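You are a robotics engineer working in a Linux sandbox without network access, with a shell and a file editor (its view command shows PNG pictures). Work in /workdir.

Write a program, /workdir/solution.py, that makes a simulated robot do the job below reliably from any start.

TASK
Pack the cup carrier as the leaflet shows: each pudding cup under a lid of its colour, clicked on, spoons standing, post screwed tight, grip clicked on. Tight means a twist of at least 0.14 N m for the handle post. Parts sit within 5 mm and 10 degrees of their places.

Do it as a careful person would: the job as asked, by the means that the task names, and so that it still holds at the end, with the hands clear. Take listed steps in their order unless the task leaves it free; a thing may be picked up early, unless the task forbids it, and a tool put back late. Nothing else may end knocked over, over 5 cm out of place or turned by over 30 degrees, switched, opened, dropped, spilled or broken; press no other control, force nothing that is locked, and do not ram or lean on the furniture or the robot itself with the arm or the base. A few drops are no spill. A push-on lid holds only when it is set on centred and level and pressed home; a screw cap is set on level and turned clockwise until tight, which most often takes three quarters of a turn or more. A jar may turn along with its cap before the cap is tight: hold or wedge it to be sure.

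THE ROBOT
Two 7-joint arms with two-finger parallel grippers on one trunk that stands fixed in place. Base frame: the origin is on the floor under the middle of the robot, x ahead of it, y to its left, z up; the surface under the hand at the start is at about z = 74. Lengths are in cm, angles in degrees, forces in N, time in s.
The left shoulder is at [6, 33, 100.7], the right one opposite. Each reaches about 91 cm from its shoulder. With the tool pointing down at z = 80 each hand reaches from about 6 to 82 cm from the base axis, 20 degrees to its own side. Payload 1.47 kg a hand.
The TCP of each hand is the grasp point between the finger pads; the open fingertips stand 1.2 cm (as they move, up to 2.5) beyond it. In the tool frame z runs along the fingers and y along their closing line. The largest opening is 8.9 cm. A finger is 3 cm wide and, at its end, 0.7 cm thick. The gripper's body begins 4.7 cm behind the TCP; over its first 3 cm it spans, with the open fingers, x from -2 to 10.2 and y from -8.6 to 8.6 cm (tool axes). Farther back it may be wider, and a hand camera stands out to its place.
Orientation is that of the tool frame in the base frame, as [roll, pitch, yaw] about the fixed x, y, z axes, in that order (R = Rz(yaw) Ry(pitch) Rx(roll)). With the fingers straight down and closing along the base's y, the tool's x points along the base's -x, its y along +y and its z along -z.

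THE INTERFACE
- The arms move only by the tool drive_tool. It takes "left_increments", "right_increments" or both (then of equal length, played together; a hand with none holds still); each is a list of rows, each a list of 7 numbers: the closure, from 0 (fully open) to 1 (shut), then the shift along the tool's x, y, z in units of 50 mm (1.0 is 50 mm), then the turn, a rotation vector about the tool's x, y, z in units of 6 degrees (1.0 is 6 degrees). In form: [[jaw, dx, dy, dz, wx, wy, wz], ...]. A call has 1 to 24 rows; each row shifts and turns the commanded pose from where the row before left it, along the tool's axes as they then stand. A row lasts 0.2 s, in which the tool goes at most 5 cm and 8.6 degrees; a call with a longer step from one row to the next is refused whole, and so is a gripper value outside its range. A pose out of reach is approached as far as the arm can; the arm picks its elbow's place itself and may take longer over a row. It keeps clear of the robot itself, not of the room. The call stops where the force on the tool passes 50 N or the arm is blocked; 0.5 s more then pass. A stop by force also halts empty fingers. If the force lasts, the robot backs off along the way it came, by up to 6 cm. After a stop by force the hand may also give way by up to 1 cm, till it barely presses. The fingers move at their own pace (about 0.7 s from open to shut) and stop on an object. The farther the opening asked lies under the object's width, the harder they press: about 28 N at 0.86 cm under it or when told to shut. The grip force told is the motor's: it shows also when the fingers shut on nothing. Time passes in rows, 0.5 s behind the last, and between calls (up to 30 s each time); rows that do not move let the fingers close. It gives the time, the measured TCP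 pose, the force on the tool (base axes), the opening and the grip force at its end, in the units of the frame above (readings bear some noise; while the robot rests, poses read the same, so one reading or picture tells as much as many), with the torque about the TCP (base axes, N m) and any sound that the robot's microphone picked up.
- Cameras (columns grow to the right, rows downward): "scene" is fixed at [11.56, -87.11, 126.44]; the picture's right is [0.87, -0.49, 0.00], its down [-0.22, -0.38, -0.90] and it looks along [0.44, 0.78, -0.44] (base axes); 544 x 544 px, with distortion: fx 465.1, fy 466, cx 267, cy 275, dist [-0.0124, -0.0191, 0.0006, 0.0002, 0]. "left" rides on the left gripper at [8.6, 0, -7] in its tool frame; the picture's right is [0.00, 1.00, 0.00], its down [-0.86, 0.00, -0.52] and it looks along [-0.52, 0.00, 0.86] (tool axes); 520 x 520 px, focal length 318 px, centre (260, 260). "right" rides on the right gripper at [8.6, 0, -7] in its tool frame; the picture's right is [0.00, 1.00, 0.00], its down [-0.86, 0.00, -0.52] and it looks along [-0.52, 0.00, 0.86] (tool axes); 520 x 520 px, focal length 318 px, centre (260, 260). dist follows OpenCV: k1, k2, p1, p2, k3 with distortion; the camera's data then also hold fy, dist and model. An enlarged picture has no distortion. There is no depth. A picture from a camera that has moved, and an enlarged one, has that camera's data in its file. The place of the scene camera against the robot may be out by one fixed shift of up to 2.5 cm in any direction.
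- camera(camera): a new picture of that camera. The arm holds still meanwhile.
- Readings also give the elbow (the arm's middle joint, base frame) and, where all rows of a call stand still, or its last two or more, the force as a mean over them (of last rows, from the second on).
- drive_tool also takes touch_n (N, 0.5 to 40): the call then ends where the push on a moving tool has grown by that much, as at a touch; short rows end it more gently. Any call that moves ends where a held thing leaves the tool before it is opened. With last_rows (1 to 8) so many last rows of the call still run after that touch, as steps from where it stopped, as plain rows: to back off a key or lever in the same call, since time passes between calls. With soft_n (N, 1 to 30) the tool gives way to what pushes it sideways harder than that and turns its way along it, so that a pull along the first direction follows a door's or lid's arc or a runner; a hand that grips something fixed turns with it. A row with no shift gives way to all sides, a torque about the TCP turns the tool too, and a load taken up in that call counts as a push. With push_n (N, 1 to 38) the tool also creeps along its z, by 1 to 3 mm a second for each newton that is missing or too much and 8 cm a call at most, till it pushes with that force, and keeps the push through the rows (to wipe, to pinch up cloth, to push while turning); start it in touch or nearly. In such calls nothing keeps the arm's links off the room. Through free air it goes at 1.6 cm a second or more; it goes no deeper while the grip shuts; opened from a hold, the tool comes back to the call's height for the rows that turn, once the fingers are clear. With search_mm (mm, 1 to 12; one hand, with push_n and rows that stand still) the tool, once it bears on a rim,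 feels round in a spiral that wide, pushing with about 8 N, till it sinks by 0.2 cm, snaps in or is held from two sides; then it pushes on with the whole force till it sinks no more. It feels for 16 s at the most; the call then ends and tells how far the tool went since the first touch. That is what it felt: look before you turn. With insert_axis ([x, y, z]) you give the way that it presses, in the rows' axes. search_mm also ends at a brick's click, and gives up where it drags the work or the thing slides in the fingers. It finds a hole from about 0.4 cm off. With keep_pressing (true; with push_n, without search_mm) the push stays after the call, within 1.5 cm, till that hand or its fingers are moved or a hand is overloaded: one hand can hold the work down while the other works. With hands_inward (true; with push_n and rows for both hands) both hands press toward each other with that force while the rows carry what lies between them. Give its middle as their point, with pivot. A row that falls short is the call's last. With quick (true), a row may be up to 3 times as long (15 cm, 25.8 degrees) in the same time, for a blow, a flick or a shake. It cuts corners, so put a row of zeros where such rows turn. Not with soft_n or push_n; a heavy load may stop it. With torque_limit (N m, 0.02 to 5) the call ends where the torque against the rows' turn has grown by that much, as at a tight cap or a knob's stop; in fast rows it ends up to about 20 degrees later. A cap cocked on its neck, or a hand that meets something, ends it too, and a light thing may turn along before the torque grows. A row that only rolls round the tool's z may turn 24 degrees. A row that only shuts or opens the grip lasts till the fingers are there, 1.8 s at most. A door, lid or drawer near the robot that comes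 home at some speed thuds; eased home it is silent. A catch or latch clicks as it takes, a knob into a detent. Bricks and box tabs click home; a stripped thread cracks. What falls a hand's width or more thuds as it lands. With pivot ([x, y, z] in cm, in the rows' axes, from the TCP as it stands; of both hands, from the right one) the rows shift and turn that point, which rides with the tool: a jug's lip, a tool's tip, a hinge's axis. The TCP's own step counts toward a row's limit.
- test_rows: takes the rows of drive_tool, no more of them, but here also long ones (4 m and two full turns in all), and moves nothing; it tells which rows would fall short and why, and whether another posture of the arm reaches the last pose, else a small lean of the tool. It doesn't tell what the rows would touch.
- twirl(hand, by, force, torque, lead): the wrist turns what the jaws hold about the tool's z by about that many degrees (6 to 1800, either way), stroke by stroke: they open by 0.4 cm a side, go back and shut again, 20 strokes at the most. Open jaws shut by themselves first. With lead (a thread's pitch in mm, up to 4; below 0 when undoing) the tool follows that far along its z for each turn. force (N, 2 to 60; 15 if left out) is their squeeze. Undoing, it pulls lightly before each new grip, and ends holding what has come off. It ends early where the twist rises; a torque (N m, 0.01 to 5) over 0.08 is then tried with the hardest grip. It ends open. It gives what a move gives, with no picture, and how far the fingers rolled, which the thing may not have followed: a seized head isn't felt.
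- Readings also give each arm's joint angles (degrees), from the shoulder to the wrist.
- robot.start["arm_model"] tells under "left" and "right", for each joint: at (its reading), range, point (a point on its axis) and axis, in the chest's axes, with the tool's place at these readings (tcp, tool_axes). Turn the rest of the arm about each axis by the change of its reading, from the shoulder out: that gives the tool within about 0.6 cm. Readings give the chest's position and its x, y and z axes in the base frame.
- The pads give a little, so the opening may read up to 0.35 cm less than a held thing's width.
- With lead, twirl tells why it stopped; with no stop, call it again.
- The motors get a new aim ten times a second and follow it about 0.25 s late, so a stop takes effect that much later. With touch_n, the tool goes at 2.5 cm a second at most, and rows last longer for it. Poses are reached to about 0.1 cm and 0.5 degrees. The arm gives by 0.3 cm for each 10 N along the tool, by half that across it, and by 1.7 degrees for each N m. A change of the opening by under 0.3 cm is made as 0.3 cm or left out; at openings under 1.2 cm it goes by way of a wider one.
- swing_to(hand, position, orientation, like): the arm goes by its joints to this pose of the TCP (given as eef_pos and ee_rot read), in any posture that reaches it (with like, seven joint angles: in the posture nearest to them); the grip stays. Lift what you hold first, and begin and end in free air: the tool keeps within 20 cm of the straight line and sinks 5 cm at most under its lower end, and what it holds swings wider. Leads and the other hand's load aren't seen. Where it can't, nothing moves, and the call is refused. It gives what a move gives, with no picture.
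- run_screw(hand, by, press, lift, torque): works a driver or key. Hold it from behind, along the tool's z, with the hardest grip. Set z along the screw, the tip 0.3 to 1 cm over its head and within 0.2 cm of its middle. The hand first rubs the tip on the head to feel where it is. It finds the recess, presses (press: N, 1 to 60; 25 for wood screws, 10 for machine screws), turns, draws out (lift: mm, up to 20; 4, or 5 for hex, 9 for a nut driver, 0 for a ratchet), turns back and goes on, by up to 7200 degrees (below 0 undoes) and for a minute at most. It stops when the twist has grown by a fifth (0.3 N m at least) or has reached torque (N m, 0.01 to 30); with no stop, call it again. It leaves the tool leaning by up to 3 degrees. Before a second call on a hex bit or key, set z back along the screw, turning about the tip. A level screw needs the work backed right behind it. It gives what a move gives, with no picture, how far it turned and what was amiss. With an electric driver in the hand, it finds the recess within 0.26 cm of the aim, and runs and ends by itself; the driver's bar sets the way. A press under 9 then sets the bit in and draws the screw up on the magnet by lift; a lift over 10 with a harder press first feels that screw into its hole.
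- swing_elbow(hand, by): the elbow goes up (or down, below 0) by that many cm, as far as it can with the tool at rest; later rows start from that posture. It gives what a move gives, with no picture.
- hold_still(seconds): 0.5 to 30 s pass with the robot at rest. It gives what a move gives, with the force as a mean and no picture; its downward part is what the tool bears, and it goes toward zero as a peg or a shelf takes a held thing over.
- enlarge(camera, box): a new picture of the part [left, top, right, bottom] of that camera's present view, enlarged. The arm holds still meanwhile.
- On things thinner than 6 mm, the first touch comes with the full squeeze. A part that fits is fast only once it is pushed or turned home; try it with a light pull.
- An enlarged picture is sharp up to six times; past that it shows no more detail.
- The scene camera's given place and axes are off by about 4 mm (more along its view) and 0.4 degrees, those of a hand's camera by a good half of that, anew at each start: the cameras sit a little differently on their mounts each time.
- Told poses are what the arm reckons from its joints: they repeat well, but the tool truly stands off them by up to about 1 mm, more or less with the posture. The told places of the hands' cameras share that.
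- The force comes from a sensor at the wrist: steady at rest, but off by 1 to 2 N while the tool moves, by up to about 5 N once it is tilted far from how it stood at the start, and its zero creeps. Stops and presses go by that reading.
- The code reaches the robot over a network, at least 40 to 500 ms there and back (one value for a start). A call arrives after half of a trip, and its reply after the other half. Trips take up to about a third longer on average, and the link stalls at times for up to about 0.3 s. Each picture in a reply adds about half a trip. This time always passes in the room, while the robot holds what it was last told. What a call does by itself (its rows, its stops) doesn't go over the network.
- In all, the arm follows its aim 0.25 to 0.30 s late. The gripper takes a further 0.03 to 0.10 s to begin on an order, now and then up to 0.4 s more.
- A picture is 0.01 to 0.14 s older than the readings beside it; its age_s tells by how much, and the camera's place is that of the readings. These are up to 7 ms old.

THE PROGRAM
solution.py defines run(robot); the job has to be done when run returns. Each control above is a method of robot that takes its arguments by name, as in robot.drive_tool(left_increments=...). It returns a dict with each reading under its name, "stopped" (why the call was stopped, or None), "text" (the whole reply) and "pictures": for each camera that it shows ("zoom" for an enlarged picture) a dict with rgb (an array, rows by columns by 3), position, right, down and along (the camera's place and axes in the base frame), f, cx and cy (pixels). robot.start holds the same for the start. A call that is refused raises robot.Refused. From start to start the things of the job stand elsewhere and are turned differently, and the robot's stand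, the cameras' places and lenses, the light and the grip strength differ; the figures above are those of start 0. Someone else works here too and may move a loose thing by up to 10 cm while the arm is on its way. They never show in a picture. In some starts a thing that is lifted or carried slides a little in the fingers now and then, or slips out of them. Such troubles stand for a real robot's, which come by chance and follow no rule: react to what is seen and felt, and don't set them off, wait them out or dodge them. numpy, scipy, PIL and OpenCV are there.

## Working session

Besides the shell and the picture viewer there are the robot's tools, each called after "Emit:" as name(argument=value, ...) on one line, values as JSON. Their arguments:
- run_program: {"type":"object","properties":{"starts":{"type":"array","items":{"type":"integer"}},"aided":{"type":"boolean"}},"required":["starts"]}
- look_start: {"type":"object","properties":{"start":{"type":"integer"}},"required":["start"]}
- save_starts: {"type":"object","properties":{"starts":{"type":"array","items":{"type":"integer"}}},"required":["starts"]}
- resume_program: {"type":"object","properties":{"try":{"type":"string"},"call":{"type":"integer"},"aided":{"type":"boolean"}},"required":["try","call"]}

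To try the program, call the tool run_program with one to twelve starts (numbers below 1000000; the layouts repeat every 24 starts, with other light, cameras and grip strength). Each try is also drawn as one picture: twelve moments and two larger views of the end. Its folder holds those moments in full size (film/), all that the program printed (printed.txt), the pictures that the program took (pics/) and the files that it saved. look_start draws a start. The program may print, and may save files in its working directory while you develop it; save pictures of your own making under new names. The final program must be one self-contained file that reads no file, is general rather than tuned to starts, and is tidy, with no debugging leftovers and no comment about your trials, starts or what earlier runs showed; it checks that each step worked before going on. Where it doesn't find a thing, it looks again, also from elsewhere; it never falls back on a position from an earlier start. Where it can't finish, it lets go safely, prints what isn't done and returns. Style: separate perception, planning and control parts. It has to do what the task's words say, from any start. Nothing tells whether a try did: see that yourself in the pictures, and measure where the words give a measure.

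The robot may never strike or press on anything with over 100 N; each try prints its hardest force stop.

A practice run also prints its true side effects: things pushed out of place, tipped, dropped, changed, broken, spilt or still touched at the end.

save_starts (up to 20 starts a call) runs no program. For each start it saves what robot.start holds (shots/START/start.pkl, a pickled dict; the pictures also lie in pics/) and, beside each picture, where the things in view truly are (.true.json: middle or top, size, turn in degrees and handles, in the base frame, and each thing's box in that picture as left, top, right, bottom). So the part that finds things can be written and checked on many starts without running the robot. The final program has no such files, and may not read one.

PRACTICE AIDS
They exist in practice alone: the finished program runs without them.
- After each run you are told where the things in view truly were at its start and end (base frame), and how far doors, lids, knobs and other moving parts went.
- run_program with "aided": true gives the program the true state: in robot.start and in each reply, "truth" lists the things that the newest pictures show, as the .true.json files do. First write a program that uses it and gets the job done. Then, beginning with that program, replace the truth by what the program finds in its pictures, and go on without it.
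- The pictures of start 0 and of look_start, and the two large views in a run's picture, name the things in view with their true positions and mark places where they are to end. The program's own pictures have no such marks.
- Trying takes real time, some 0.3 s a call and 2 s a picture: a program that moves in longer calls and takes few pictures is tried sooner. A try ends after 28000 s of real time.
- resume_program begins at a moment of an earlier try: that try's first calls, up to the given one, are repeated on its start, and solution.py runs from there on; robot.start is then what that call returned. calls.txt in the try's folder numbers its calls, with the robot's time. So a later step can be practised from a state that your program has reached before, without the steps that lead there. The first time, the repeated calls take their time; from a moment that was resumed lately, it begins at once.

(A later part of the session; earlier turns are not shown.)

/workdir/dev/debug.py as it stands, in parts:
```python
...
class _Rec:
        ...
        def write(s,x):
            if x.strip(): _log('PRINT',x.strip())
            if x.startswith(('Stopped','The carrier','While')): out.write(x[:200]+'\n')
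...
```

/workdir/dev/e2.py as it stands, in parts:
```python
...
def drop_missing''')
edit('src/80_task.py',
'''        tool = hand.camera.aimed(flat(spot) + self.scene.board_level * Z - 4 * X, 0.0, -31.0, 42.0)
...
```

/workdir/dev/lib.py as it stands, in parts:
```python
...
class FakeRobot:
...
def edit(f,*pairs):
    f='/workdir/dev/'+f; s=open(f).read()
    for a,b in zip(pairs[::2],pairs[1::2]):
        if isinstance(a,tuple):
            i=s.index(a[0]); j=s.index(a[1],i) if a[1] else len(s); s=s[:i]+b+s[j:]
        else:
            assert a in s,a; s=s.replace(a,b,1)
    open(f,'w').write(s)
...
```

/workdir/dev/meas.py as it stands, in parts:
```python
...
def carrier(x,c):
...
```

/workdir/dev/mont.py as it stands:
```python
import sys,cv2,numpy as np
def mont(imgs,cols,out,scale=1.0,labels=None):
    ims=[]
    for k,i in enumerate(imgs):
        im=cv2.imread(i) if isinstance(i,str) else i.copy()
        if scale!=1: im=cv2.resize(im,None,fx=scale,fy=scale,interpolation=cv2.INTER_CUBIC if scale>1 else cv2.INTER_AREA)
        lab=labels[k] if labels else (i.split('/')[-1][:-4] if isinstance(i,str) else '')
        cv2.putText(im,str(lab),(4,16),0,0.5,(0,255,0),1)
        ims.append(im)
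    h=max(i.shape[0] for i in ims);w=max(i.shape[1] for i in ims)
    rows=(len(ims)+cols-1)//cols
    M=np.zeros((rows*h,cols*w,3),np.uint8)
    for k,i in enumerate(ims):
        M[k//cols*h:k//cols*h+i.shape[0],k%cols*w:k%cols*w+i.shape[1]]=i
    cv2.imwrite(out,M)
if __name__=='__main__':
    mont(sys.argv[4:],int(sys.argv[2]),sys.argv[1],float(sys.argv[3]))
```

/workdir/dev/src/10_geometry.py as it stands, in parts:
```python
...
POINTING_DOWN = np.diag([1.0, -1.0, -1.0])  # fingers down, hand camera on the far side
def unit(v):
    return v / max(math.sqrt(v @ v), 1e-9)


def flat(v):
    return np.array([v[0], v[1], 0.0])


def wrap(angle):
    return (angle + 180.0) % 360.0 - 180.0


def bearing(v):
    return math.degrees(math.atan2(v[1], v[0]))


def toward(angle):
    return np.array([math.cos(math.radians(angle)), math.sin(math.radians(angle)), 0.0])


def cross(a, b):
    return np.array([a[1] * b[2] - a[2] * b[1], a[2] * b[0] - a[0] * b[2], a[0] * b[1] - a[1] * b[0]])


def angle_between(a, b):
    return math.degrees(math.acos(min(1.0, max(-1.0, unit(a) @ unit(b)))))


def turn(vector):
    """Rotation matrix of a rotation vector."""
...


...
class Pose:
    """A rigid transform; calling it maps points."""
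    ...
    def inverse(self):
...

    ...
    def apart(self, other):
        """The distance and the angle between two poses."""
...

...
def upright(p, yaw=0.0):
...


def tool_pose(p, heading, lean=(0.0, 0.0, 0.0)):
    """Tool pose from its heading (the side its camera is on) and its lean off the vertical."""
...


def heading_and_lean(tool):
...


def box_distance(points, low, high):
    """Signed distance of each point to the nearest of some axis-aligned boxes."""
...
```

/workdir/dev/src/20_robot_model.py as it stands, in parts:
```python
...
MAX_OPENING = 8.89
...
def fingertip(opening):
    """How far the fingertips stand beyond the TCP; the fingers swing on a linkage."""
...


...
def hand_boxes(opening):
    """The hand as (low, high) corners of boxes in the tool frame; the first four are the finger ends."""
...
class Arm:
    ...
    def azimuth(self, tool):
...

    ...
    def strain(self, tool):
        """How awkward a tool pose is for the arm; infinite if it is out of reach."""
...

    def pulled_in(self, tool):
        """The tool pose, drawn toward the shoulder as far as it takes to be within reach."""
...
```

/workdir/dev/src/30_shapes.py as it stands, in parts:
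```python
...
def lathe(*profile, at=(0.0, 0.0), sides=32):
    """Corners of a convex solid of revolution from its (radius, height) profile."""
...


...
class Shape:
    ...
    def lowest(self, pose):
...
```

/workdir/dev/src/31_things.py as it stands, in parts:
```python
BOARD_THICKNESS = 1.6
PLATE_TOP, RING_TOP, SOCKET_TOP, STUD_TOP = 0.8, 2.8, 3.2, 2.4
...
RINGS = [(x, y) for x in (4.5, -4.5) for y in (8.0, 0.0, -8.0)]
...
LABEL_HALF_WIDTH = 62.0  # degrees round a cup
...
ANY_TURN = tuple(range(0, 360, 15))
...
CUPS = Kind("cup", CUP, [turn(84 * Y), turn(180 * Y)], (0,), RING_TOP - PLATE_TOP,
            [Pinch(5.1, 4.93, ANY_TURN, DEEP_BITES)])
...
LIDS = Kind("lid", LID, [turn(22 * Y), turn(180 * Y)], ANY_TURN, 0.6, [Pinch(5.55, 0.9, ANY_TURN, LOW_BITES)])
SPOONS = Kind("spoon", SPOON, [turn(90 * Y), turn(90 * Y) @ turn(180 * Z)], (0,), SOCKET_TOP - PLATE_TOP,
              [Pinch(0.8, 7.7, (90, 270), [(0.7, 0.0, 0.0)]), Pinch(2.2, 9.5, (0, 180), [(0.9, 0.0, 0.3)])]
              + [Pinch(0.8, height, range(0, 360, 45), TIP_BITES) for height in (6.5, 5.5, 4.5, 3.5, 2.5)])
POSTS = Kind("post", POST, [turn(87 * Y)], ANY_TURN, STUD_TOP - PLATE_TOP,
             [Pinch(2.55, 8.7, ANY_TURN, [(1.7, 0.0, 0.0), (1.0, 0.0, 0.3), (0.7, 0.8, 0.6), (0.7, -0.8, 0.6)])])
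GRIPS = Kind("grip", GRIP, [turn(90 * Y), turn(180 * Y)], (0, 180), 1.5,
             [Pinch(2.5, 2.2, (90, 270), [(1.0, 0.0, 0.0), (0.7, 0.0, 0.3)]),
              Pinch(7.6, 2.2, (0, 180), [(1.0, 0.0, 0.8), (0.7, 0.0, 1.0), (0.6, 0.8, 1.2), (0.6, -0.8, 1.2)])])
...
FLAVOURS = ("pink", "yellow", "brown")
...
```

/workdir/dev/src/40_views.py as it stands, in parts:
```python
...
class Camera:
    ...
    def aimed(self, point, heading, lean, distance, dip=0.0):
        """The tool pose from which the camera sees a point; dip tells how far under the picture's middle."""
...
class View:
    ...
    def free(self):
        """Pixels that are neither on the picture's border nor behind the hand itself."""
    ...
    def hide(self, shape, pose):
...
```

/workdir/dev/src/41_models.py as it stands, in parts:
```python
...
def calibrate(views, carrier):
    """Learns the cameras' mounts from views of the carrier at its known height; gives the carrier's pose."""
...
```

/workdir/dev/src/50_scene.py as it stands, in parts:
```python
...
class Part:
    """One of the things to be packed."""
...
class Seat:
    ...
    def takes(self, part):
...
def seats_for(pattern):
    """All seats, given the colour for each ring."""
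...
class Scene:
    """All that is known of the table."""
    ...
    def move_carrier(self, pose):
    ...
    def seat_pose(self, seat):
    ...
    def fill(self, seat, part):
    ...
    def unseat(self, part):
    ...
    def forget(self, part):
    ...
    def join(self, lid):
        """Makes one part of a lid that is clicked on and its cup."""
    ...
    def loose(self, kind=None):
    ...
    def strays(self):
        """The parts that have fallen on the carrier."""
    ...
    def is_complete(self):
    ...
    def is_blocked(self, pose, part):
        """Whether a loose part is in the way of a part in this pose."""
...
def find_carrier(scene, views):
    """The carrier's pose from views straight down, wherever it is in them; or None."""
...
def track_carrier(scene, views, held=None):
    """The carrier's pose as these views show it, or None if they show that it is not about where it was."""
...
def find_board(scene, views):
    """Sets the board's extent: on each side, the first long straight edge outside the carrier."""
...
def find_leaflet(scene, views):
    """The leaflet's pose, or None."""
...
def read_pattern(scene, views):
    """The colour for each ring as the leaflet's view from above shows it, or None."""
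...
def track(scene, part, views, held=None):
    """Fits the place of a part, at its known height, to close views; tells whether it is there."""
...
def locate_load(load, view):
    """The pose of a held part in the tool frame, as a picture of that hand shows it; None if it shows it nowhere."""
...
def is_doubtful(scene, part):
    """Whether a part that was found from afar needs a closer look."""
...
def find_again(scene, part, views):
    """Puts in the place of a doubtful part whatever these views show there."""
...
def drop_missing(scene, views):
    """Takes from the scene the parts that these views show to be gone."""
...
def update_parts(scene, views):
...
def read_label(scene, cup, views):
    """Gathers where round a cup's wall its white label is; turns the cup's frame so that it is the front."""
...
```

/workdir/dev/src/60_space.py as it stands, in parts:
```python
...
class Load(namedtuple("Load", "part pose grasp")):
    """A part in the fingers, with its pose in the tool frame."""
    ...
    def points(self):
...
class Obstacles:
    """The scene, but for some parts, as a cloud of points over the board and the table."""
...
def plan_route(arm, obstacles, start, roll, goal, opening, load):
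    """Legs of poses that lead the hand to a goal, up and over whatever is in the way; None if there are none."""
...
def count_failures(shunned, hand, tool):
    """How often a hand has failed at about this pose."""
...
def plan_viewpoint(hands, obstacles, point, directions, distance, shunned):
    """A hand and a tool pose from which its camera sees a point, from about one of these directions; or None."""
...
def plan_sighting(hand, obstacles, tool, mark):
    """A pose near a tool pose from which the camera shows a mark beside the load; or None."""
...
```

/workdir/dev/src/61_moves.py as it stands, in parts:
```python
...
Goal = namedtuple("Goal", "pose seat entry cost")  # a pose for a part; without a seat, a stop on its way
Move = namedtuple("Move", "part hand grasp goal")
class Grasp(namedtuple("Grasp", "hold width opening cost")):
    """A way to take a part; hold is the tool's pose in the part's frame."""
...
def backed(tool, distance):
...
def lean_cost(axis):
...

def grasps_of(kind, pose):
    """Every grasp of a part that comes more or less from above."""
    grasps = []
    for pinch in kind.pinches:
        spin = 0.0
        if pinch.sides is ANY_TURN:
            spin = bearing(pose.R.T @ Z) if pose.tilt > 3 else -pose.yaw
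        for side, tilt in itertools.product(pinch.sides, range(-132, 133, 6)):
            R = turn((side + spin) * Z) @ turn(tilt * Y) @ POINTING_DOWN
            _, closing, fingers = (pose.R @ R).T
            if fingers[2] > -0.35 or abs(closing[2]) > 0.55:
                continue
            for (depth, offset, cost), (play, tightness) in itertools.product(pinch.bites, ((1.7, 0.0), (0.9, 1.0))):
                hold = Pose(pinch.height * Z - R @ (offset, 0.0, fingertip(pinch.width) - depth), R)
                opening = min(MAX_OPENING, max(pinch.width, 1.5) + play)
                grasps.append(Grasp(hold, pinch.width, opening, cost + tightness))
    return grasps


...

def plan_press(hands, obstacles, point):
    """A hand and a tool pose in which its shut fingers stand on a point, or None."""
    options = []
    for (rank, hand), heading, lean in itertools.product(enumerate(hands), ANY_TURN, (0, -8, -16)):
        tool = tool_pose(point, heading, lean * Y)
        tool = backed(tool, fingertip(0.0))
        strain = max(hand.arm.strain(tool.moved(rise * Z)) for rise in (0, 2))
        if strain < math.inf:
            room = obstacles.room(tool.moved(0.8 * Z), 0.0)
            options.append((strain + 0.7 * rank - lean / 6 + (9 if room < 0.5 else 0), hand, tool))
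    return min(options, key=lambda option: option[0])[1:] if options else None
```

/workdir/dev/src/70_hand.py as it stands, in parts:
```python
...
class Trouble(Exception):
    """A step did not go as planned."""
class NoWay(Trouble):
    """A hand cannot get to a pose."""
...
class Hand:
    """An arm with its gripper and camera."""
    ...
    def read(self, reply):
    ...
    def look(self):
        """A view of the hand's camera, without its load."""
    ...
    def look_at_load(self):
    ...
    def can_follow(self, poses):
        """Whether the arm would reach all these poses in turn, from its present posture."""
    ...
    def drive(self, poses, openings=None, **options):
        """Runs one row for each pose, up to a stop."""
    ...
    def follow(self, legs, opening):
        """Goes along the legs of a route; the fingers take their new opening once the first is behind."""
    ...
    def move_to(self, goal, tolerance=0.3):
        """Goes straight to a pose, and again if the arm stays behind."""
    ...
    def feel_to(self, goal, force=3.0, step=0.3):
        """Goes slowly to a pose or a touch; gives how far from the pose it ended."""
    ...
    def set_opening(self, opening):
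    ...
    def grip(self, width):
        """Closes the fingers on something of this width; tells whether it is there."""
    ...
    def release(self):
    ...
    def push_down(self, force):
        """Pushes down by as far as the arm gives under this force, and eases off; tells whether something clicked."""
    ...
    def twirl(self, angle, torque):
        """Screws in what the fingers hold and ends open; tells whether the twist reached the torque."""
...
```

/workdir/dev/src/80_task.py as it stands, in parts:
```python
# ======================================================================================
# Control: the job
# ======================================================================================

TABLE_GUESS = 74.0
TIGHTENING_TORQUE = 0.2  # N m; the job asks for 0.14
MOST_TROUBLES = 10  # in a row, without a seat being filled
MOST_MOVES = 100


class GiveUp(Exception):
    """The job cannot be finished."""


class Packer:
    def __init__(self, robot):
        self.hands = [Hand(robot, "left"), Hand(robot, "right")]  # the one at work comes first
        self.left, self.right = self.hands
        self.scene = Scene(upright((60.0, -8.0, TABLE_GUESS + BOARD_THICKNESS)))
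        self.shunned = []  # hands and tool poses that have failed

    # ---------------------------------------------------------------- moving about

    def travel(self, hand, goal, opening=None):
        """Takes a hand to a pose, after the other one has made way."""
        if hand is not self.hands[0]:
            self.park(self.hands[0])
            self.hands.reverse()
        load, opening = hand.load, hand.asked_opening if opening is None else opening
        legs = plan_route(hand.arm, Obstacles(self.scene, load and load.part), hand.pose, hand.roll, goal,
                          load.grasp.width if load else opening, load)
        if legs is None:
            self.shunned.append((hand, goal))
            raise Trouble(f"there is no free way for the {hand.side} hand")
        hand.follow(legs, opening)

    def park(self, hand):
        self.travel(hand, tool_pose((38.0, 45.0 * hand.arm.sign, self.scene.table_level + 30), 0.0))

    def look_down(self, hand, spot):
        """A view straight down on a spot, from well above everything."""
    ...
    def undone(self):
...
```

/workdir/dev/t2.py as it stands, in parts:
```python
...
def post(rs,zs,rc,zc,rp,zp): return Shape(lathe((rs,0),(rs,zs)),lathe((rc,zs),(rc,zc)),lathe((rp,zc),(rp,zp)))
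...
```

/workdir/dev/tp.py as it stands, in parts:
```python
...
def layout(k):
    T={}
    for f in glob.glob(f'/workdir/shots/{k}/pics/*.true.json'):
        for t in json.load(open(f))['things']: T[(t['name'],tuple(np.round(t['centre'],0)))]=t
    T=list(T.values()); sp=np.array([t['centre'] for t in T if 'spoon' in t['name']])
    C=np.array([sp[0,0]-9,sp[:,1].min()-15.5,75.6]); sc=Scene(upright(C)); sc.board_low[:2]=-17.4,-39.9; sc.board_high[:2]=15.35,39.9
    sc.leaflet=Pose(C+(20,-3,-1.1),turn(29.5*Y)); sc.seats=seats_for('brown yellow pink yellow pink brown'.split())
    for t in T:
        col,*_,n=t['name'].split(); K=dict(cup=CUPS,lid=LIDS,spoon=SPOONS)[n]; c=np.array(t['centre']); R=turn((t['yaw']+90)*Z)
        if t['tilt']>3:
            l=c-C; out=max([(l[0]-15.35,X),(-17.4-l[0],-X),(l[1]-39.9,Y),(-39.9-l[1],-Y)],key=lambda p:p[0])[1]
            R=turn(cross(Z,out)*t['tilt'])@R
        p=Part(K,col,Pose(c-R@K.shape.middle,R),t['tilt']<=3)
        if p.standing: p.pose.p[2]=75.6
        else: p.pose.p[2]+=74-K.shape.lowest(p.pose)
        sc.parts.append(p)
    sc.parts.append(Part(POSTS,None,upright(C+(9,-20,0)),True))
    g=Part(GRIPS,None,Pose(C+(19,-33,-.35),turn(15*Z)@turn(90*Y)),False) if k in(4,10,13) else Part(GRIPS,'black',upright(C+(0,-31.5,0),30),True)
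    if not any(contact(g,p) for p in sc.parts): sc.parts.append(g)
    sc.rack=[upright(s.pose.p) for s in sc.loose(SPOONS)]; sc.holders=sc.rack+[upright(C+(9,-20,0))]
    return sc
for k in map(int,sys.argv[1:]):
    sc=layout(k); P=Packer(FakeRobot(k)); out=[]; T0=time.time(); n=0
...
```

```bash
cd /workdir/dev; python3 - <<'P'
from lib import edit
edit('src/61_moves.py',
('def grasps_of','def plan_press'),'''def grasps_of(kind, pose, cramped):
    """Every grasp of a part that comes more or less from above; cramped ones leave the fingers hardly any play."""
    grasps = []
    plays = [(0.5, shift, 2.0) for shift in (0.0, 0.3, -0.3)] if cramped else [(1.7, 0.0, 0.0), (0.9, 0.0, 1.0)]
    for pinch in kind.pinches:
        spin = 0.0
        if pinch.sides is ANY_TURN:
            spin = bearing(pose.R.T @ Z) if pose.tilt > 10 else -pose.yaw
        for side, tilt in itertools.product(pinch.sides, range(-132, 133, 6)):
            R = turn((side + spin) * Z) @ turn(tilt * Y) @ POINTING_DOWN
            _, closing, fingers = (pose.R @ R).T
            if fingers[2] > -0.35 or abs(closing[2]) > 0.55:
                continue
            for (depth, offset, cost), (play, shift, tightness) in itertools.product(pinch.bites, plays):
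                if abs(offset + shift) <= 1.2:
                    hold = Pose(pinch.height * Z - R @ (offset + shift, 0.0, fingertip(pinch.width) - depth), R)
                    opening = min(MAX_OPENING, max(pinch.width, 1.5) + play)
                    grasps.append(Grasp(hold, pinch.width, opening, cost + tightness + 2 * abs(closing[2])))
    return grasps


def comes_to_rest(scene, kind, pose):
    """The pose that a part takes when it is let go of in this one."""
    if kind is LIDS and 1 <= pose.tilt < 65:
        return upright(flat(pose.p) + scene.board_level * Z)
    return pose


def tilted(pose, tilt):
    """A pose's turn, changed as little as it takes to have this tilt."""
    hinge = unit(cross(Z, pose.axis)) if 1 < pose.tilt < 179 else pose.R[:, 1]
    return turn((tilt - pose.tilt) * hinge) @ pose.R


class MovePlanner:
    """Finds how to get one part to a seat: at once, or by way of stops where it is taken anew."""

    GAIN = 0.25  # a move has to be that much easier to be worth searching on for

    def __init__(self, scene, hands, part, shunned, seats=(), without=(), cramped=False):
        self.scene, self.hands, self.part, self.shunned = scene, hands, part, shunned
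        self.seats, self.cramped = seats, cramped
        self.obstacles = Obstacles(scene, part, *without)
        self.costs, self.outlooks = {}, {}

    def station_cost(self, hand, grasp, pose, lift):
        """What it costs to close or open the fingers on the part in this pose, and to lift or lower it there."""
        tool = pose @ grasp.hold
        key = (hand, grasp.opening, lift, *np.round(tool.p, 1), *np.round(tool.R[:, ::2].ravel(), 2))
        if key not in self.costs:
            self.costs[key] = self.assess(hand, grasp, tool, lift)
        return self.costs[key]

    def assess(self, hand, grasp, tool, lift):
        arm, obstacles, shape = hand.arm, self.obstacles, self.part.shape
        least = 0.02 if self.cramped else 0.18
        if arm.strain(tool) == math.inf or obstacles.room(tool, grasp.width) < least:
            return math.inf
        standoff = grasp.standoff(shape)
        clear, lifted = backed(tool, standoff), tool.moved(lift * Z)
        cost = max(arm.strain(pose) for pose in (tool, clear, lifted))
        if cost == math.inf:
            return cost
        surface = grasp.hold.inverse()(shape.surface)
        room = box_distance(surface, *hand_boxes(grasp.opening)).min() + 0.5
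        if room < 0.7 or box_distance(surface, *hand_boxes(grasp.width)).min() < -0.1:
            return math.inf
        for pose, opening in ((tool, grasp.opening), (backed(tool, standoff / 2), grasp.opening),
                              (clear, grasp.opening), (tool.moved(lift / 2 * Z), grasp.width), (lifted, grasp.width)):
            room = min(room, obstacles.room(pose, opening))
            if room < least:
                return math.inf
        return cost + (6 if self.cramped else 2) * max(0.0, 0.9 - room) + 2.5 * count_failures(self.shunned, hand, tool)

    def best_goal(self, hand, grasp, goals, limit, leads_on=lambda goal: True):
        """The goal that costs least with this grasp, if less than the limit, and that cost."""
        best = None
        fingers = grasp.hold.axis
        for estimate, i in sorted((goal.cost + lean_cost(goal.pose.R @ fingers), i) for i, goal in enumerate(goals)):
            if estimate >= limit - self.GAIN * bool(best):
                break
            goal = goals[i]
            if goal.seat and self.part.kind is POSTS and angle_between(fingers, -Z) > 3:
                continue
            cost = estimate + self.station_cost(hand, grasp, goal.pose, goal.entry + 1.5)
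            if cost < limit and leads_on(goal):
                best, limit = goal, cost
        return best, limit

    def best_move(self, pose, goals, limit, leads_on=lambda goal: True):
        """The easiest move from a pose to one of the goals, or None."""
        if not goals:
            return None
        best, lift = None, self.part.kind.entry + 1.5
        ups = np.unique(np.round([goal.pose.R[2] for goal in goals], 3), axis=0)
        options = [(grasp.cost + lean_cost(pose.R @ grasp.hold.axis), grasp)
                   for grasp in grasps_of(self.part.kind, pose, self.cramped)]
        options = [(cost + lean_cost(X * math.sqrt(1 - min(1.0, down ** 2)) + Z * down), cost, grasp)
                   for cost, grasp in options for down in [(ups @ grasp.hold.axis).min()] if down < 0.05]
        for least, cost, grasp in sorted(options, key=lambda option: option[0]):
            if least >= limit:
                break
            for rank, hand in enumerate(self.hands):
                picking = cost + 0.2 * rank + self.station_cost(hand, grasp, pose, lift)
                if picking + least - cost < limit:
                    goal, placing = self.best_goal(hand, grasp, goals, limit - picking, leads_on)
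                    if goal:
                        best, limit = Move(self.part, hand, grasp, goal), picking + placing - self.GAIN
        return best

    def seat_goals(self):
        """The poses in which the part would fill a seat that is free."""
        scene, part = self.scene, self.part
        return [Goal(scene.seat_pose(seat) @ upright((0, 0, 0), yaw), seat, part.kind.entry, 0.0)
                for seat in self.seats if seat.takes(part) and not scene.is_blocked(scene.seat_pose(seat), part)
                for yaw in part.kind.turns]

    def free_spots(self, radius, count=10):
        """Places on the board with room around them, and what each costs."""
        scene = self.scene
        xs, ys = (np.arange(scene.board_low[i] + radius, scene.board_high[i] - radius, 1.5) for i in (0, 1))
        spots = scene.board(np.array([(x, y, 0.0) for x in xs for y in ys]))
        tall = self.obstacles.points[self.obstacles.points[:, 2] > scene.board_level + 0.3]
        room = cKDTree(tall[:, :2]).query(spots[:, :2])[0] - radius
        costs = 0.25 * np.maximum(0, 5 - room) + np.abs(spots[:, 1]) / 80
        costs += 0.1 * np.maximum(0, scene.board(scene.board_low)[0] + 8 - spots[:, 0])
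        chosen = []
        for i in np.argsort(costs):
            if room[i] > 1.0 and len(chosen) < count and all(np.linalg.norm(spots[i] - p) > 6 for p, _ in chosen):
                chosen.append((spots[i], costs[i]))
        return chosen

    def standing_stops(self):
        scene, part = self.scene, self.part
        if part.kind is not SPOONS:
            return [Goal(upright(spot, yaw), None, 0.0, cost)
                    for spot, cost in self.free_spots(2.8) for yaw in range(0, 360, 30)]
        holders = scene.rack + [scene.seat_pose(seat) for seat in scene.undone() if seat.takes(part) and self.seats]
        return [Goal(upright(holder.p, yaw), None, part.kind.entry, 0.0)
                for holder in holders if not scene.is_blocked(holder, part) for yaw in range(0, 360, 30)]

    def lying_stops(self, pose):
        """Stops on the board at which the part lies, or from which it tips over the right way up."""
        kind, shape, stops = self.part.kind, self.part.shape, []
        rests = [(tilted(pose, Pose(R=kind.rests[0]).tilt), 0.0)]
        if kind is LIDS:
            rests = [(tilted(pose, min(pose.tilt, 58)), rise) for rise in ((0, 1.5, 3) if pose.tilt > 60 else (0,))]
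        for (spot, cost), (rest, rise), yaw in itertools.product(self.free_spots(shape.radius), rests,
                                                                 range(0, 360, 30)):
            stop = Pose((0, 0, 0), turn(yaw * Z) @ rest)
            stop = stop.moved(spot - flat(stop(shape.middle)) + (rise - shape.lowest(stop)) * Z)
            stops.append(Goal(stop, None, 0.0, cost + 0.5 + rise))
        return stops

    def plan(self, pose, stops, limit):
        """The first move of a way to a seat with so many stops, or None."""
        if stops == 0:
            return self.best_move(pose, self.seat_goals(), limit)
        goals = self.standing_stops()
        if pose.tilt > 10 and (stops > 1 or self.part.kind is LIDS):
            goals += self.lying_stops(pose)
        budget = iter(range(12))

        def leads_on(goal):
            key = (stops, limit, *np.round(goal.pose.p), *np.round(goal.pose.axis, 1), round(goal.pose.yaw))
            if key not in self.outlooks and next(budget, None) is not None:
                rest = comes_to_rest(self.scene, self.part.kind, goal.pose)
                self.outlooks[key] = self.plan(rest, stops - 1, limit) is not None
            return self.outlooks.get(key, False)

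        return self.best_move(pose, goals, limit, leads_on)

    def way_out(self, keep_off=None):
        """The easiest move to any stop, well away from a point if one is given; or None."""
        goals = self.standing_stops()
        if self.part.pose.tilt > 10 or self.part.kind is SPOONS:
            goals += self.lying_stops(self.part.pose)
        goals = [goal for goal in goals if keep_off is None or np.linalg.norm(flat(goal.pose.p - keep_off)) > 14]
        return self.best_move(self.part.pose, goals, 25.0)


EFFORTS = ((0, 2.5), (0, 5.0), (1, 5.0), (0, 9.0), (1, 9.0), (2, 9.0), (0, 14.0), (1, 14.0), (2, 14.0))  # stops, cost
MOST_STOPS = 5  # for one part


def plan_to_seat(scene, hands, parts, seats, shunned, efforts):
    """The first move of the easiest way for one of these parts to one of these seats, or None."""
    planners = [MovePlanner(scene, hands, part, shunned, seats) for part in parts
                if any(seat.takes(part) for seat in seats)]
    for (stops, limit), planner in itertools.product(efforts, planners):
        made = planner.part.stops
        if made + stops <= MOST_STOPS:
            move = planner.plan(planner.part.pose, stops, limit if stops else limit + 1.5 * made)
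            if move:
                return move
    return None


def plan_rescue(scene, hands, part, shunned):
    """A move that gets a part out of an awkward place, or else one that takes a neighbour out of its way."""
    def way_out(without, cramped):
        return MovePlanner(scene, hands, part, shunned, without=without, cramped=cramped).way_out()

    gaps = cKDTree(part.pose(part.shape.surface)[:, :2])
    near = [(gaps.query(other.pose(other.shape.surface)[:, :2])[0].min(), other) for other in scene.parts
            if other is not part and (other.colour or not other.seat)]
    near = [other for gap, other in sorted(near, key=lambda pair: -pair[0]) if gap < 12]
    for cramped in (False, True):
        move = way_out((), cramped)
        if move:
            return move
        if way_out(near, cramped):
            blockers = near
            for other in near:
                fewer = [blocker for blocker in blockers if blocker is not other]
                blockers = fewer if fewer and way_out(fewer, cramped) else blockers
            for blocker in blockers[::-1]:
                move = MovePlanner(scene, hands, blocker, shunned).way_out(part.middle)
                if move:
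                    return move
    return None


def plan_move(scene, hands, shunned):
    """The next move for the first step that is not done, or None; what has fallen on the carrier goes first."""
    seats = [seat for seat in scene.undone() if seat.kind is scene.undone()[0].kind]
    parts = scene.strays() or [part for part in scene.loose() if any(seat.takes(part) for seat in seats)]
    parts.sort(key=lambda part: (not part.standing, part.middle[1]))
    move = None
    if seats[0].kind is SPOONS:
        move = plan_to_seat(scene, hands, [part for part in parts if part.standing], seats[:1], shunned, EFFORTS[:3])
    move = move or plan_to_seat(scene, hands, parts, seats, shunned, EFFORTS[:4] if scene.strays() else EFFORTS)
    for part in parts:
        if part.stops < MOST_STOPS:
            move = move or plan_rescue(scene, hands, part, shunned)
    return move


def plan_put_down(scene, hand, shunned):
    """A goal on the board at which a hand can be rid of its load, or None."""
    part, held, grasp = hand.load
    planner = MovePlanner(scene, [hand], part, shunned)
    goals = [] if part.kind is SPOONS else planner.standing_stops()
    goals += [goal._replace(cost=goal.cost + 3) for goal in planner.lying_stops(hand.pose @ held)]
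    goals += [Goal(upright(spot, yaw), None, 0.0, cost + 12) for spot, cost in planner.free_spots(6.0)
              for yaw in range(0, 360, 30)]
    goals = [goal._replace(pose=goal.pose.moved(rise * Z), cost=goal.cost + 3 * rise)
             for goal in goals for rise in (0.0, 0.4, 1.0)]
    return planner.best_goal(hand, grasp._replace(hold=held.inverse()), goals, 50.0)[0]


''')
open('src/80_task.py','w').write('''# ======================================================================================
# Control: the job
# ======================================================================================

TABLE_GUESS = 74.0
TIGHTENING_TORQUE = 0.2  # N m; the job asks for 0.14
MOST_TWIST = 40.0  # of an arm, before it is set right
MOST_TROUBLES = 10  # in a row, without a seat being filled
MOST_MOVES = 100


class GiveUp(Exception):
    """The job cannot be finished."""


class Packer:
    def __init__(self, robot):
        self.hands = [Hand(robot, "left"), Hand(robot, "right")]  # the one at work comes first
        self.left, self.right = self.hands
        self.scene = Scene(upright((60.0, -8.0, TABLE_GUESS + BOARD_THICKNESS)))
        self.shunned = []  # hands and tool poses that have failed

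    # ---------------------------------------------------------------- moving about

    def route(self, hand, goal, opening):
        load = hand.load
        return plan_route(hand.arm, Obstacles(self.scene, load and load.part), hand.pose, hand.roll, goal,
                          load.grasp.width if load else opening, load)

    def untwist(self, hand):
        """Lifts a hand into free air and sets its arm right there."""
        (x, y, z), side = hand.pose.p, hand.arm.sign
        height = self.scene.board_level + 22 + (hand.load.part.shape.height if hand.load else 0.0)
        goal = tool_pose((np.clip(x, 42, self.scene.board.p[0]), side * max(side * y, 10), max(z, height)),
                         heading_and_lean(hand.pose)[0])
        if hand.arm.strain(goal) > 0.4:
            goal = tool_pose(goal.p, hand.arm.azimuth(goal))
        legs = self.route(hand, hand.arm.pulled_in(goal), hand.asked_opening)
        if legs:
            with suppress(NoWay):
                hand.follow(legs, hand.asked_opening)
        if hand.pose.p[2] > height - 2 and hand.pose.p[0] < self.scene.board.p[0] + 4:
            hand.untwist()

    def travel(self, hand, goal, opening=None, then=()):
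        """Takes a hand to a pose from which it can go on to some others, after the other hand has made way."""
        if hand is not self.hands[0]:
            self.park(self.hands[0])
            self.hands.reverse()
        opening = hand.asked_opening if hand.load or opening is None else opening
        twisted = hand.twist > MOST_TWIST and not hand.load and hand.pose.apart(goal)[0] > 9
        for untwist in (True,) if twisted else (False, True):
            if untwist:
                self.untwist(hand)
            legs = self.route(hand, goal, opening)
            if legs and hand.can_follow(sum(legs, []) + list(then)):
                return hand.follow(legs, opening)
        self.shunned.append((hand, then[0] if then else goal))
        raise NoWay(f"there is no way there for the {hand.side} hand")

    def park(self, hand):
        self.travel(hand, tool_pose((38.0, 45.0 * hand.arm.sign, self.scene.table_level + 30), 0.0))

    def look_down(self, hand, spot):
        """A view straight down on a spot, from well above everything."""
        tool = hand.camera.aimed(flat(spot) + self.scene.board_level * Z, 0.0, -31.0, 42.0, -0.1)
        with suppress(NoWay):
            self.travel(hand, hand.arm.pulled_in(tool), MAX_OPENING)
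        return hand.look()

    def look_at(self, point, sides, elevation, distance=20.0, hands=None):
        """A view of a point from about one of these sides."""
        directions = [toward(side) + math.tan(math.radians(elevation)) * Z for side in sides]
        for _ in range(3):
            found = plan_viewpoint(hands or self.hands, Obstacles(self.scene), point, directions, distance,
                                   self.shunned)
            if found:
                with suppress(NoWay):
                    self.travel(*found, MAX_OPENING)
                    return found[0].look()
        return self.look_down(self.nearer_hand(point), point)

    def nearer_hand(self, point):
        return self.left if point[1] > 0 else self.right

    # ---------------------------------------------------------------- getting to know the table

    def search_carrier(self, hand, spots):
        for spot in spots:
            pose = find_carrier(self.scene, [self.look_down(hand, np.array(spot))])
            if pose:
                return pose
        raise GiveUp("the carrier is nowhere to be seen")

    def feel_carrier_height(self, hand):
        """Sets the height of carrier and board by touching the rim of a ring."""
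        rim = self.scene.carrier((RINGS[4][0] - 2.5, 0.0, RING_TOP))
        tool = backed(tool_pose(rim, self.scene.carrier.yaw), fingertip(0.0))
        self.travel(hand, tool.moved(4 * Z), 0.0)
        touched = hand.feel_to(tool.moved(-1.6 * Z), 2.5, 0.25) > 0.15
        rise = hand.pose.p[2] - tool.p[2]
        hand.move_to(tool.moved(5 * Z))
        if touched:
            self.scene.carrier = self.scene.board = self.scene.carrier.moved(rise * Z)
        return touched

    def overview(self, hand, rows=(3.0, -13.0), columns=(6.0, 22.0, 39.0)):
        """Views from above of this hand's side of the board."""
        spots = [self.scene.board((x, hand.arm.sign * y, 0.0))
                 for i, x in enumerate(rows) for y in columns[::-1 if i % 2 else 1]]
        return [self.look_down(hand, spot) for spot in spots if spot[1] * hand.arm.sign > -14]

    def get_bearings(self):
        """Finds the carrier, learns the cameras on it, and takes in the board, the leaflet and the parts."""
        scene = self.scene
        spots = [(x, y, 0.0) for x in (60, 48, 70) for y in (-8, -26, 10)]
        for first in range(3):
            scene.carrier = scene.board = self.search_carrier(self.right, spots[first:] + spots[:first])
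            if self.feel_carrier_height(self.right):
                break
        else:
            raise GiveUp("the carrier could not be felt where it was seen")
        views, slanted = [], []
        for hand in (self.right, self.left):
            ahead = bearing(scene.carrier.p - hand.arm.shoulder)
            slanted += [self.look_at(scene.carrier.p, [ahead + twist], 62, 29, [hand]) for twist in (-115, 0, 115)]
            views += self.overview(hand)
        for _ in range(2):
            scene.carrier = scene.board = calibrate(slanted + views, scene.carrier)
        find_board(scene, views)
        self.read_leaflet(views)
        self.survey(views)
        scene.rack = [upright(spoon.pose.p) for spoon in scene.loose(SPOONS) if spoon.standing]
        scene.holders = scene.rack + [upright(post.pose.p) for post in scene.loose(POSTS) if post.standing]

    def read_leaflet(self, views):
        scene = self.scene
        for y in (-15.0, 0.0, -28.0, 12.0):
            scene.leaflet = find_leaflet(scene, views)
            pattern = scene.leaflet and read_pattern(scene, views)
            if pattern and all(pattern.count(colour) == 2 for colour in FLAVOURS):
                scene.seats = seats_for(pattern)
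                return
            views = views + [self.look_down(self.right, scene.board((8.0, y, 0.0)))]
        raise GiveUp("the leaflet could not be read")

    def views_of_carrier(self):
        middle = self.scene.carrier.p + 3 * Z
        ahead = bearing(middle - self.hands[0].arm.shoulder)
        return [self.look_at(middle, [ahead + twist], 68, 30) for twist in (-90, 90)]

    def survey(self, views=None):
        """Brings the scene up to date; takes closer looks at doubtful parts and wider ones for missing parts."""
        scene = self.scene
        if views is None:
            views = sum((self.overview(hand) for hand in list(self.hands)), [])
            self.locate_carrier(views)
        known = list(scene.parts)
        update_parts(scene, views)
        if not scene.is_complete():
            views += self.views_of_carrier()
            update_parts(scene, views)
        if not scene.is_complete():
            views += sum((self.overview(hand, (14.0, -20.0), (4.0, 30.0, 52.0)) for hand in list(self.hands)), [])
            update_parts(scene, views)
        for part in [part for part in scene.parts if part not in known and is_doubtful(scene, part)]:
            ahead = bearing(part.middle - self.nearer_hand(part.middle).arm.shoulder)
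            close = [self.look_at(part.middle, [ahead + twist], 64) for twist in (-100, 100)]
            find_again(scene, part, close + views)

    def locate_carrier(self, views):
        """Brings the carrier's pose up to date; tells whether it was about where it had been."""
        scene, hand = self.scene, self.hands[0]
        pose = track_carrier(scene, views, hand.load and hand.load.part)
        if pose is None:
            spots = [scene.carrier.p + shift for shift in (0, -8 * X, 10 * Y, -10 * Y, 6 * X)]
            pose = self.search_carrier(hand, spots)
        moved = pose.apart(scene.carrier)[0] > 1.0
        scene.move_carrier(pose)
        return not moved

    def face_label(self, cup):
        """Looks at a standing cup from where an edge of its label seems to be, until one is seen squarely."""
        for sides in ((1, -1), (1, -1), (1,), (-1,)):
            if not cup.label_read:
                sides = [cup.pose.yaw + 180 + side * (LABEL_HALF_WIDTH - 10) for side in sides]
                view = self.look_at(cup.middle, sides, 42)
                if not track(self.scene, cup, [view]):
                    raise Trouble(f"the {cup} is not where it was")
                read_label(self.scene, cup, [view])
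        cup.label_read = True

    # ---------------------------------------------------------------- moving a part

    def pick(self, move):
        """Takes hold of a part and lifts it; tells whether it was where the move was planned for."""
        part, hand, grasp, _ = move
        planned, standoff, lift = part.pose, grasp.standoff(part.shape), (part.kind.entry + 1.5) * Z
        tool = planned @ grasp.hold
        self.travel(hand, backed(tool, standoff), grasp.opening, [tool, tool.moved(lift)])
        if not track(self.scene, part, [hand.look()]):
            self.scene.forget(part)
            raise Trouble(f"the {part} is not where it was")
        if np.greater(part.pose.apart(planned), (0.7, 8.0)).any():
            return False
        tool = part.pose @ grasp.hold
        hand.move_to(backed(tool, standoff - 0.6), 0.1)
        reached = hand.feel_to(tool, 4.0, 0.5) < 0.4
        if reached and hand.stopped:
            hand.drive([backed(hand.pose, 0.15)])
        if not (reached and hand.grip(grasp.width)):
            self.shunned.append((hand, tool))
            hand.set_opening(grasp.opening)
            hand.move_to(backed(tool, standoff))
            self.scene.forget(part)
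            raise Trouble(f"the fingers did not get round the {part}")
        self.scene.unseat(part)
        hand.load = Load(part, grasp.hold.inverse().moved(hand.pose.inverse()(tool.p) * (1, 0, 1)), grasp)
        hand.move_to(hand.pose.moved(lift), 0.5)
        return True

    def sight(self, hand, goal):
        """Sees the load and its seat in one picture; gives the pose for the part as it is now known."""
        scene, part = self.scene, hand.load.part
        for _ in range(3):
            pose = goal.pose if not goal.seat else self.goal_in_seat(goal)
            above = (pose @ hand.load.pose.inverse()).moved((goal.entry + 1.5) * Z)
            mark = pose(lathe((min(part.shape.radius, 2.6), goal.entry), (0.8, goal.entry), sides=12))
            self.travel(hand, plan_sighting(hand, Obstacles(scene, part), above, mark) or above)
            view = hand.look_at_load()
            held = locate_load(hand.load, view)
            if held is None:
                raise Trouble(f"the {part} has shifted in the fingers")
            hand.load = hand.load._replace(pose=held)
            view.hide(part.shape, hand.pose @ held)
            if not goal.seat:
                return pose
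            if self.locate_carrier([view]):
                base = goal.seat.base and goal.seat.base.part
                if base and not track(scene, base, [view], part):
                    raise Trouble(f"the {base} is not in its seat")
                return self.goal_in_seat(goal)
        raise Trouble("the carrier does not stay in its place")

    def goal_in_seat(self, goal):
        seat = self.scene.seat_pose(goal.seat)
        yaw = min(goal.seat.kind.turns, key=lambda yaw: abs(wrap(seat.yaw + yaw - goal.pose.yaw)))
        return seat @ upright((0, 0, 0), yaw)

    def lower(self, hand, goal):
        """Brings the load to its goal and lowers it until it bears."""
        part, hover = hand.load.part, (goal.entry + 1.5) * Z
        leeway = {"post": 0.9, "grip": 0.5}.get(part.kind.name, 0.45) if goal.seat or goal.entry else 1.2
        for nudge in (0.0 * X, 0.0 * X, 0.2 * X, -0.2 * X, 0.2 * Y, -0.2 * Y):
            tool = (self.sight(hand, goal) @ hand.load.pose.inverse()).moved(nudge)
            self.travel(hand, tool.moved(hover), then=[tool])
            hand.move_to(tool.moved((goal.entry + 0.5) * Z), 0.05)
            hand.feel_to(tool.moved(-0.7 * Z))
            if hand.pose.p[2] - tool.p[2] < leeway:
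                return
            hand.move_to(tool.moved(hover))
        self.shunned.append((hand, tool))
        raise Trouble(f"the {part} does not go down into its place")

    def let_go(self, hand, goal):
        """Opens the fingers; gives a pose in which they are clear of the part."""
        part, _, grasp = hand.load
        hand.release()
        if goal.pose.tilt < 1:
            foot = goal.pose.p if part.kind is SPOONS else flat(part.pose.p) + goal.pose.p[2] * Z
            part.pose = upright(foot, part.pose.yaw)
        part.pose = comes_to_rest(self.scene, part.kind, part.pose)
        part.standing = part.pose.tilt < 1
        part.stops += not goal.seat
        return backed(hand.pose, grasp.standoff(part.shape))

    def put_aside(self, hand):
        """Sets the load down wherever there is room, by touch alone."""
        part, held, _ = hand.load
        goal = plan_put_down(self.scene, hand, self.shunned)
        if goal is None:
            raise GiveUp(f"there is no room to put the {part} down")
        tool = goal.pose @ held.inverse()
        self.travel(hand, tool.moved(6 * Z), then=[tool])
        hand.feel_to(tool.moved(-0.7 * Z))
        hand.move_to(self.let_go(hand, goal))
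        self.scene.forget(part)

    def carry_out(self, move):
        part, hand, grasp, goal = move
        if not self.pick(move):
            return
        self.lower(hand, goal)
        seat = goal.seat
        clicked = bool(seat and seat.base) and hand.push_down(22.0)
        clear = self.let_go(hand, goal)
        fast = True
        if part.kind is SPOONS and part.standing:
            fast = self.square_up(hand, part, grasp)
        if part.kind is POSTS and seat:
            fast = self.tighten(hand, grasp)
        hand.move_to(clear)
        view = hand.look()
        if seat:
            self.scene.fill(seat, part)
            seat.tries += 1
        if not track(self.scene, part, [view]):
            self.scene.forget(part)
            raise Trouble(f"the {part} did not stay where it was put")
        if part.kind is CUPS and part.standing:
            part.label_votes, part.label_read = 0.1 * part.label_votes, False
            read_label(self.scene, part, [view])
        if seat:
            try:
                fast = fast and self.finish(part, clicked)
            except Trouble:
                self.scene.unseat(part)
                raise
            if not fast:
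                self.scene.unseat(part)
            elif part.kind is LIDS:
                self.scene.join(part)

    # ---------------------------------------------------------------- making a part fast

    def square_up(self, hand, spoon, grasp):
        """Turns a spoon's bowl square by pinching it flat; tells whether its turn is now known."""
        pinched_at = grasp.hold((0, 0, fingertip(grasp.width) - 0.7))[2]
        if grasp.width > 1 or pinched_at < 7 or abs(grasp.hold.R[0, 1]) < 0.99:
            return grasp.width > 1
        hand.move_to(backed(hand.pose, 0.8).moved(1.2 * Z))
        hand.set_opening(0.0)
        hand.set_opening(grasp.opening)
        spoon.pose = upright(spoon.pose.p, (hand.pose @ grasp.hold.inverse()).yaw)
        return True

    def tighten(self, hand, grasp):
        """Screws the post in until a second turn, too, meets the torque."""
        tight = any(hand.twirl(720, TIGHTENING_TORQUE) for _ in range(4)) and hand.twirl(60, TIGHTENING_TORQUE)
        hand.set_opening(grasp.opening)
        return tight

    def press_home(self, part):
        """Presses on a lid or the grip with shut fingers, unless it sits cocked; tells whether it is home."""
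        found = plan_press(self.hands, Obstacles(self.scene), part.pose(part.shape.height * Z))
        if not found:
            return False
        hand, tool = found
        self.travel(hand, tool.moved(2.5 * Z), 0.0, [tool])
        hand.feel_to(tool.moved(-0.8 * Z))
        height = hand.pose.p[2] - tool.p[2]
        home = -0.5 < height < 0.6 and (hand.push_down(37.0) or height < 0.05)
        hand.move_to(tool.moved(3 * Z))
        return home

    def finish(self, part, clicked):
        """Does and checks what a part needs once it is in its seat; tells whether it sits as it should."""
        seat = part.seat
        if seat.base and not clicked and not self.press_home(part):
            return False
        if part.kind is CUPS:
            self.face_label(part)
        wanted = self.scene.seat_pose(seat)
        turned = min(abs(wrap(part.pose.yaw - wanted.yaw - yaw)) for yaw in part.kind.turns)
        if part.kind.turns is not ANY_TURN and turned > 4 + 1.5 * seat.tries and seat.tries < 4:
            return False
        return clicked or np.linalg.norm(flat(part.pose.p - wanted.p)) < 0.5

    # ---------------------------------------------------------------- the whole

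    def next_move(self):
        for cup in self.scene.loose(CUPS):
            if cup.standing:
                self.face_label(cup)
        move = plan_move(self.scene, self.hands, self.shunned)
        if move is None:
            raise Trouble(f"no way is seen to bring the next {self.scene.undone()[0].kind.name} to its seat")
        return move

    def recover(self):
        hand = self.hands[0]
        if hand.load:
            self.put_aside(hand)
        self.survey()

    def pack(self):
        self.get_bearings()
        scene = self.scene
        troubles, upset, fewest = 0, False, len(scene.undone())
        for _ in range(MOST_MOVES):
            try:
                if upset:
                    self.recover()
                upset = False
                if not scene.undone():
                    self.check_carrier()
                    return
                self.carry_out(self.next_move())
                if len(scene.undone()) < fewest:
                    troubles, fewest = 0, len(scene.undone())
            except Trouble as trouble:
                print(f"Looking again: {trouble}.")
                troubles, upset = troubles + 1, True
                if troubles > MOST_TROUBLES:
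                    break
        raise GiveUp("too much went wrong")

    def check_carrier(self):
        """A last look at the packed carrier from two sides."""
        views = self.views_of_carrier()
        self.locate_carrier(views)
        drop_missing(self.scene, views)
        if self.scene.undone():
            raise Trouble("a part has left its seat")

    def withdraw(self):
        """Lets go of any load where it is safe and takes the hand away from the work."""
        hand = self.hands[0]
        for step in (self.put_aside, self.put_aside, self.park):
            try:
                if hand.load or step == self.park:
                    step(hand)
            except (Trouble, GiveUp) as trouble:
                print(f"While withdrawing: {trouble}.")


def run(robot):
    packer = Packer(robot)
    try:
        packer.pack()
    except (GiveUp, Trouble, robot.Refused) as reason:
        left = "; ".join(map(str, packer.scene.undone())) if packer.scene.seats else "all of it"
        print(f"Stopped: {reason}. Not done: {left}.")
    else:
        print("The carrier is packed.")
    packer.withdraw()
''')
P
python3 - <<'P'
import re
s=open('/workdir/dev/tp.py').read()
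i=s.index('for k in map(int')
s=s[:i]+'''def play(sc,P,until=lambda:False,verbose=False):
    out=[]; n=0
    while sc.undone() and not until() and n<45:
        t=time.time(); m=plan_move(sc,P.hands,[]); t=time.time()-t; n+=1
        if not m: out.append('FAIL %s %.0fs'%([(str(p),p.middle.round().tolist(),round(p.pose.tilt)) for p in (sc.strays() or sc.loose(sc.undone()[0].kind))],t)); break
        K=m.part.kind; a,b=m.part.pose@m.grasp.hold,m.goal.pose@m.grasp.hold; la,lb=(heading_and_lean(x)[1][1] for x in (a,b))
        ob=Obstacles(sc,m.part); ld=Load(m.part,m.grasp.hold.inverse(),m.grasp)
        r=plan_route(m.hand.arm,ob,a.moved((K.entry+1.5)*Z),None,b.moved((m.goal.entry+1.5)*Z),m.grasp.width,ld)
        r2=plan_route(m.hand.arm,Obstacles(sc),tool_pose((38,45*m.hand.arm.sign,104),0),None,backed(a,m.grasp.standoff(K.shape)),m.grasp.opening,None)
        if verbose or not m.goal.seat or max(abs(la),abs(lb))>25 or t>8 or not r or not r2: out.append('%s%s%s %d/%d%s%s%s%s'%(m.hand.side[0].upper(),K.name,'' if m.goal.seat else '>stop%d'%m.goal.pose.tilt,la,lb,'!' if m.grasp.opening-max(1.5,m.grasp.width)<.6 else '',' %.0fs'%t if t>8 else '','' if r else ' NOROUTE','' if r2 else ' NOAPPROACH'))
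        if m.hand is not P.hands[0]: P.hands.reverse()
        sc.unseat(m.part); m.part.pose=comes_to_rest(sc,K,m.goal.pose); m.part.standing=m.part.pose.tilt<1; m.part.stops+=not m.goal.seat
        if m.goal.seat and not (K is SPOONS and m.grasp.cost>=1.5 and m.grasp.width<1):
            sc.fill(m.goal.seat,m.part)
            if K is LIDS: sc.join(m.part)
    return n,out
if __name__=='__main__':
  for k in map(int,sys.argv[1:]):
    sc=layout(k); P=Packer(FakeRobot(k)); T0=time.time(); n,out=play(sc,P)
    print(k,'%d moves %.0fs'%(n,time.time()-T0),', '.join(out),flush=True)
'''
s=s.replace("Part(GRIPS,'black',","Part(GRIPS,None,")
open('/workdir/dev/tp.py','w').write(s)
P
(timeout 560 python3 tp.py 0 1 2 3 4 5 6 7 8 9 10 11 > /tmp/tp_a.txt 2>&1 &  timeout 560 python3 tp.py 12 13 14 15 16 17 18 19 20 21 22 23 > /tmp/tp_b.txt 2>&1; wait); cut -c1-330 /tmp/tp_a.txt /tmp/tp_b.txt
```

```text
0 11 moves 6s FAIL [] 0s
1 13 moves 23s Lcup>stop84 -29/-30, Lcup>stop0 5/-78, FAIL [] 0s
2 11 moves 4s FAIL [] 0s
3 15 moves 23s Lcup>stop0 11/-72, Lcup>stop84 -29/-29, Lcup>stop0 5/-77, Rlid>stop29 -18/-18, FAIL [] 0s
4 12 moves 11s Lcup>stop0 0/0, FAIL [] 0s
5 13 moves 11s Lcup>stop84 -11/-11, Lcup>stop0 11/-72, FAIL [] 0s
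6 13 moves 17s Lcup>stop84 -35/-35, Lcup>stop0 11/-71, FAIL [] 0s
7 13 moves 12s Lcup>stop84 -17/-17, Lcup>stop0 11/-72, FAIL [] 0s
8 12 moves 25s Lcup>stop0 -5/-5, Rlid 0/29, FAIL [] 0s
9 11 moves 10s FAIL [] 0s
10 13 moves 17s Lcup>stop84 -29/-29, Lcup>stop0 5/-78, FAIL [] 0s
11 11 moves 4s Lcup -42/42, FAIL [] 0s
12 12 moves 7s Lcup>stop0 11/-72, FAIL [] 0s
13 14 moves 19s Lcup>stop0 11/-72, Lcup>stop84 -17/-17, Lcup>stop0 -24/60, Rlid -4/-36, FAIL [] 0s
14 12 moves 11s Lcup>stop0 0/0, FAIL [] 0s
15 18 moves 22s Lcup>stop84 -35/-35, Lcup 29/-54, FAIL [] 0s
16 13 moves 14s Lcup>stop84 -17/-17, Rcup>stop0 -6/-90, Rlid -1/29, FAIL [] 0s
17 12 moves 5s Lcup>stop0 -6/-89, FAIL [] 0s
18 11 moves 5s FAIL [] 0s
19 12 moves 7s Lcup>stop0 5/-78, FAIL [] 0s
20 11 moves 9s FAIL [] 0s
21 11 moves 4s FAIL [] 0s
22 11 moves 6s FAIL [] 0s
23 14 moves 15s Lcup>stop0 11/-72, Lcup>stop84 -11/-11, Lcup>stop0 11/-72, FAIL [] 0s
```

```bash
cd /workdir/dev; python3 - <<'P'
s=open('/workdir/dev/tp.py').read()
s=s.replace('''        t=time.time(); m=plan_move(''','''        K=sc.undone()[0].kind
        if not sc.strays() and not any(s.takes(p) for p in sc.loose() for s in sc.undone() if s.kind is K):
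            s=sc.undone()[0]; p=Part(K,s.colour or ('teal' if K is SPOONS else None),sc.seat_pose(s),True); sc.parts.append(p); sc.fill(s,p)
            if K is LIDS: sc.join(p)
            continue
        t=time.time(); m=plan_move(''')
open('/workdir/dev/tp.py','w').write(s)
P
(timeout 570 python3 tp.py 0 1 2 3 4 5 6 7 8 9 10 11 > /tmp/tp_a.txt 2>&1 &  timeout 570 python3 tp.py 12 13 14 15 16 17 18 19 20 21 22 23 > /tmp/tp_b.txt 2>&1; wait); cat /tmp/tp_a.txt /tmp/tp_b.txt | sed -E 's/[LR]cup>stop[0-9]+ [-0-9/]+,? ?/c/g' | cut -c1-300
```

```text
0 19 moves 15s 
1 20 moves 31s cc
2 18 moves 6s 
3 24 moves 50s cccRlid>stop29 -18/-18, Lspoon>stop0 -11/-11 15s, Lspoon -23/-23 10s
4 20 moves 21s cRgrip>stop90 -11/-11, Lgrip -42/48
5 20 moves 11s cc
6 22 moves 42s ccLspoon>stop0 -11/-11 14s, Lspoon -23/-23 9s
7 19 moves 16s ccRspoon -29/-29
8 21 moves 55s cRlid 0/29, Lspoon>stop0 -11/-11 15s, Lspoon -23/-23 11s
9 20 moves 42s Lspoon>stop0 -11/-11 16s, Lspoon -23/-23 11s
10 21 moves 37s ccRgrip>stop90 -29/-29, Lgrip 30/-59
11 19 moves 36s Lcup -42/42, Lspoon>stop0 -11/-11 16s, Lspoon -23/-23 11s
12 19 moves 7s c
13 22 moves 24s cccRlid -4/-36, Rspoon -29/-29, Rgrip>stop90 -17/-17, Lgrip -41/48
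14 19 moves 10s c
15 18 moves 20s cLcup 29/-54
16 20 moves 22s ccRlid -1/29
17 19 moves 6s c
18 18 moves 13s 
19 19 moves 8s c
20 18 moves 10s 
21 18 moves 5s 
22 18 moves 10s Rspoon -29/-29
23 21 moves 15s ccc
```

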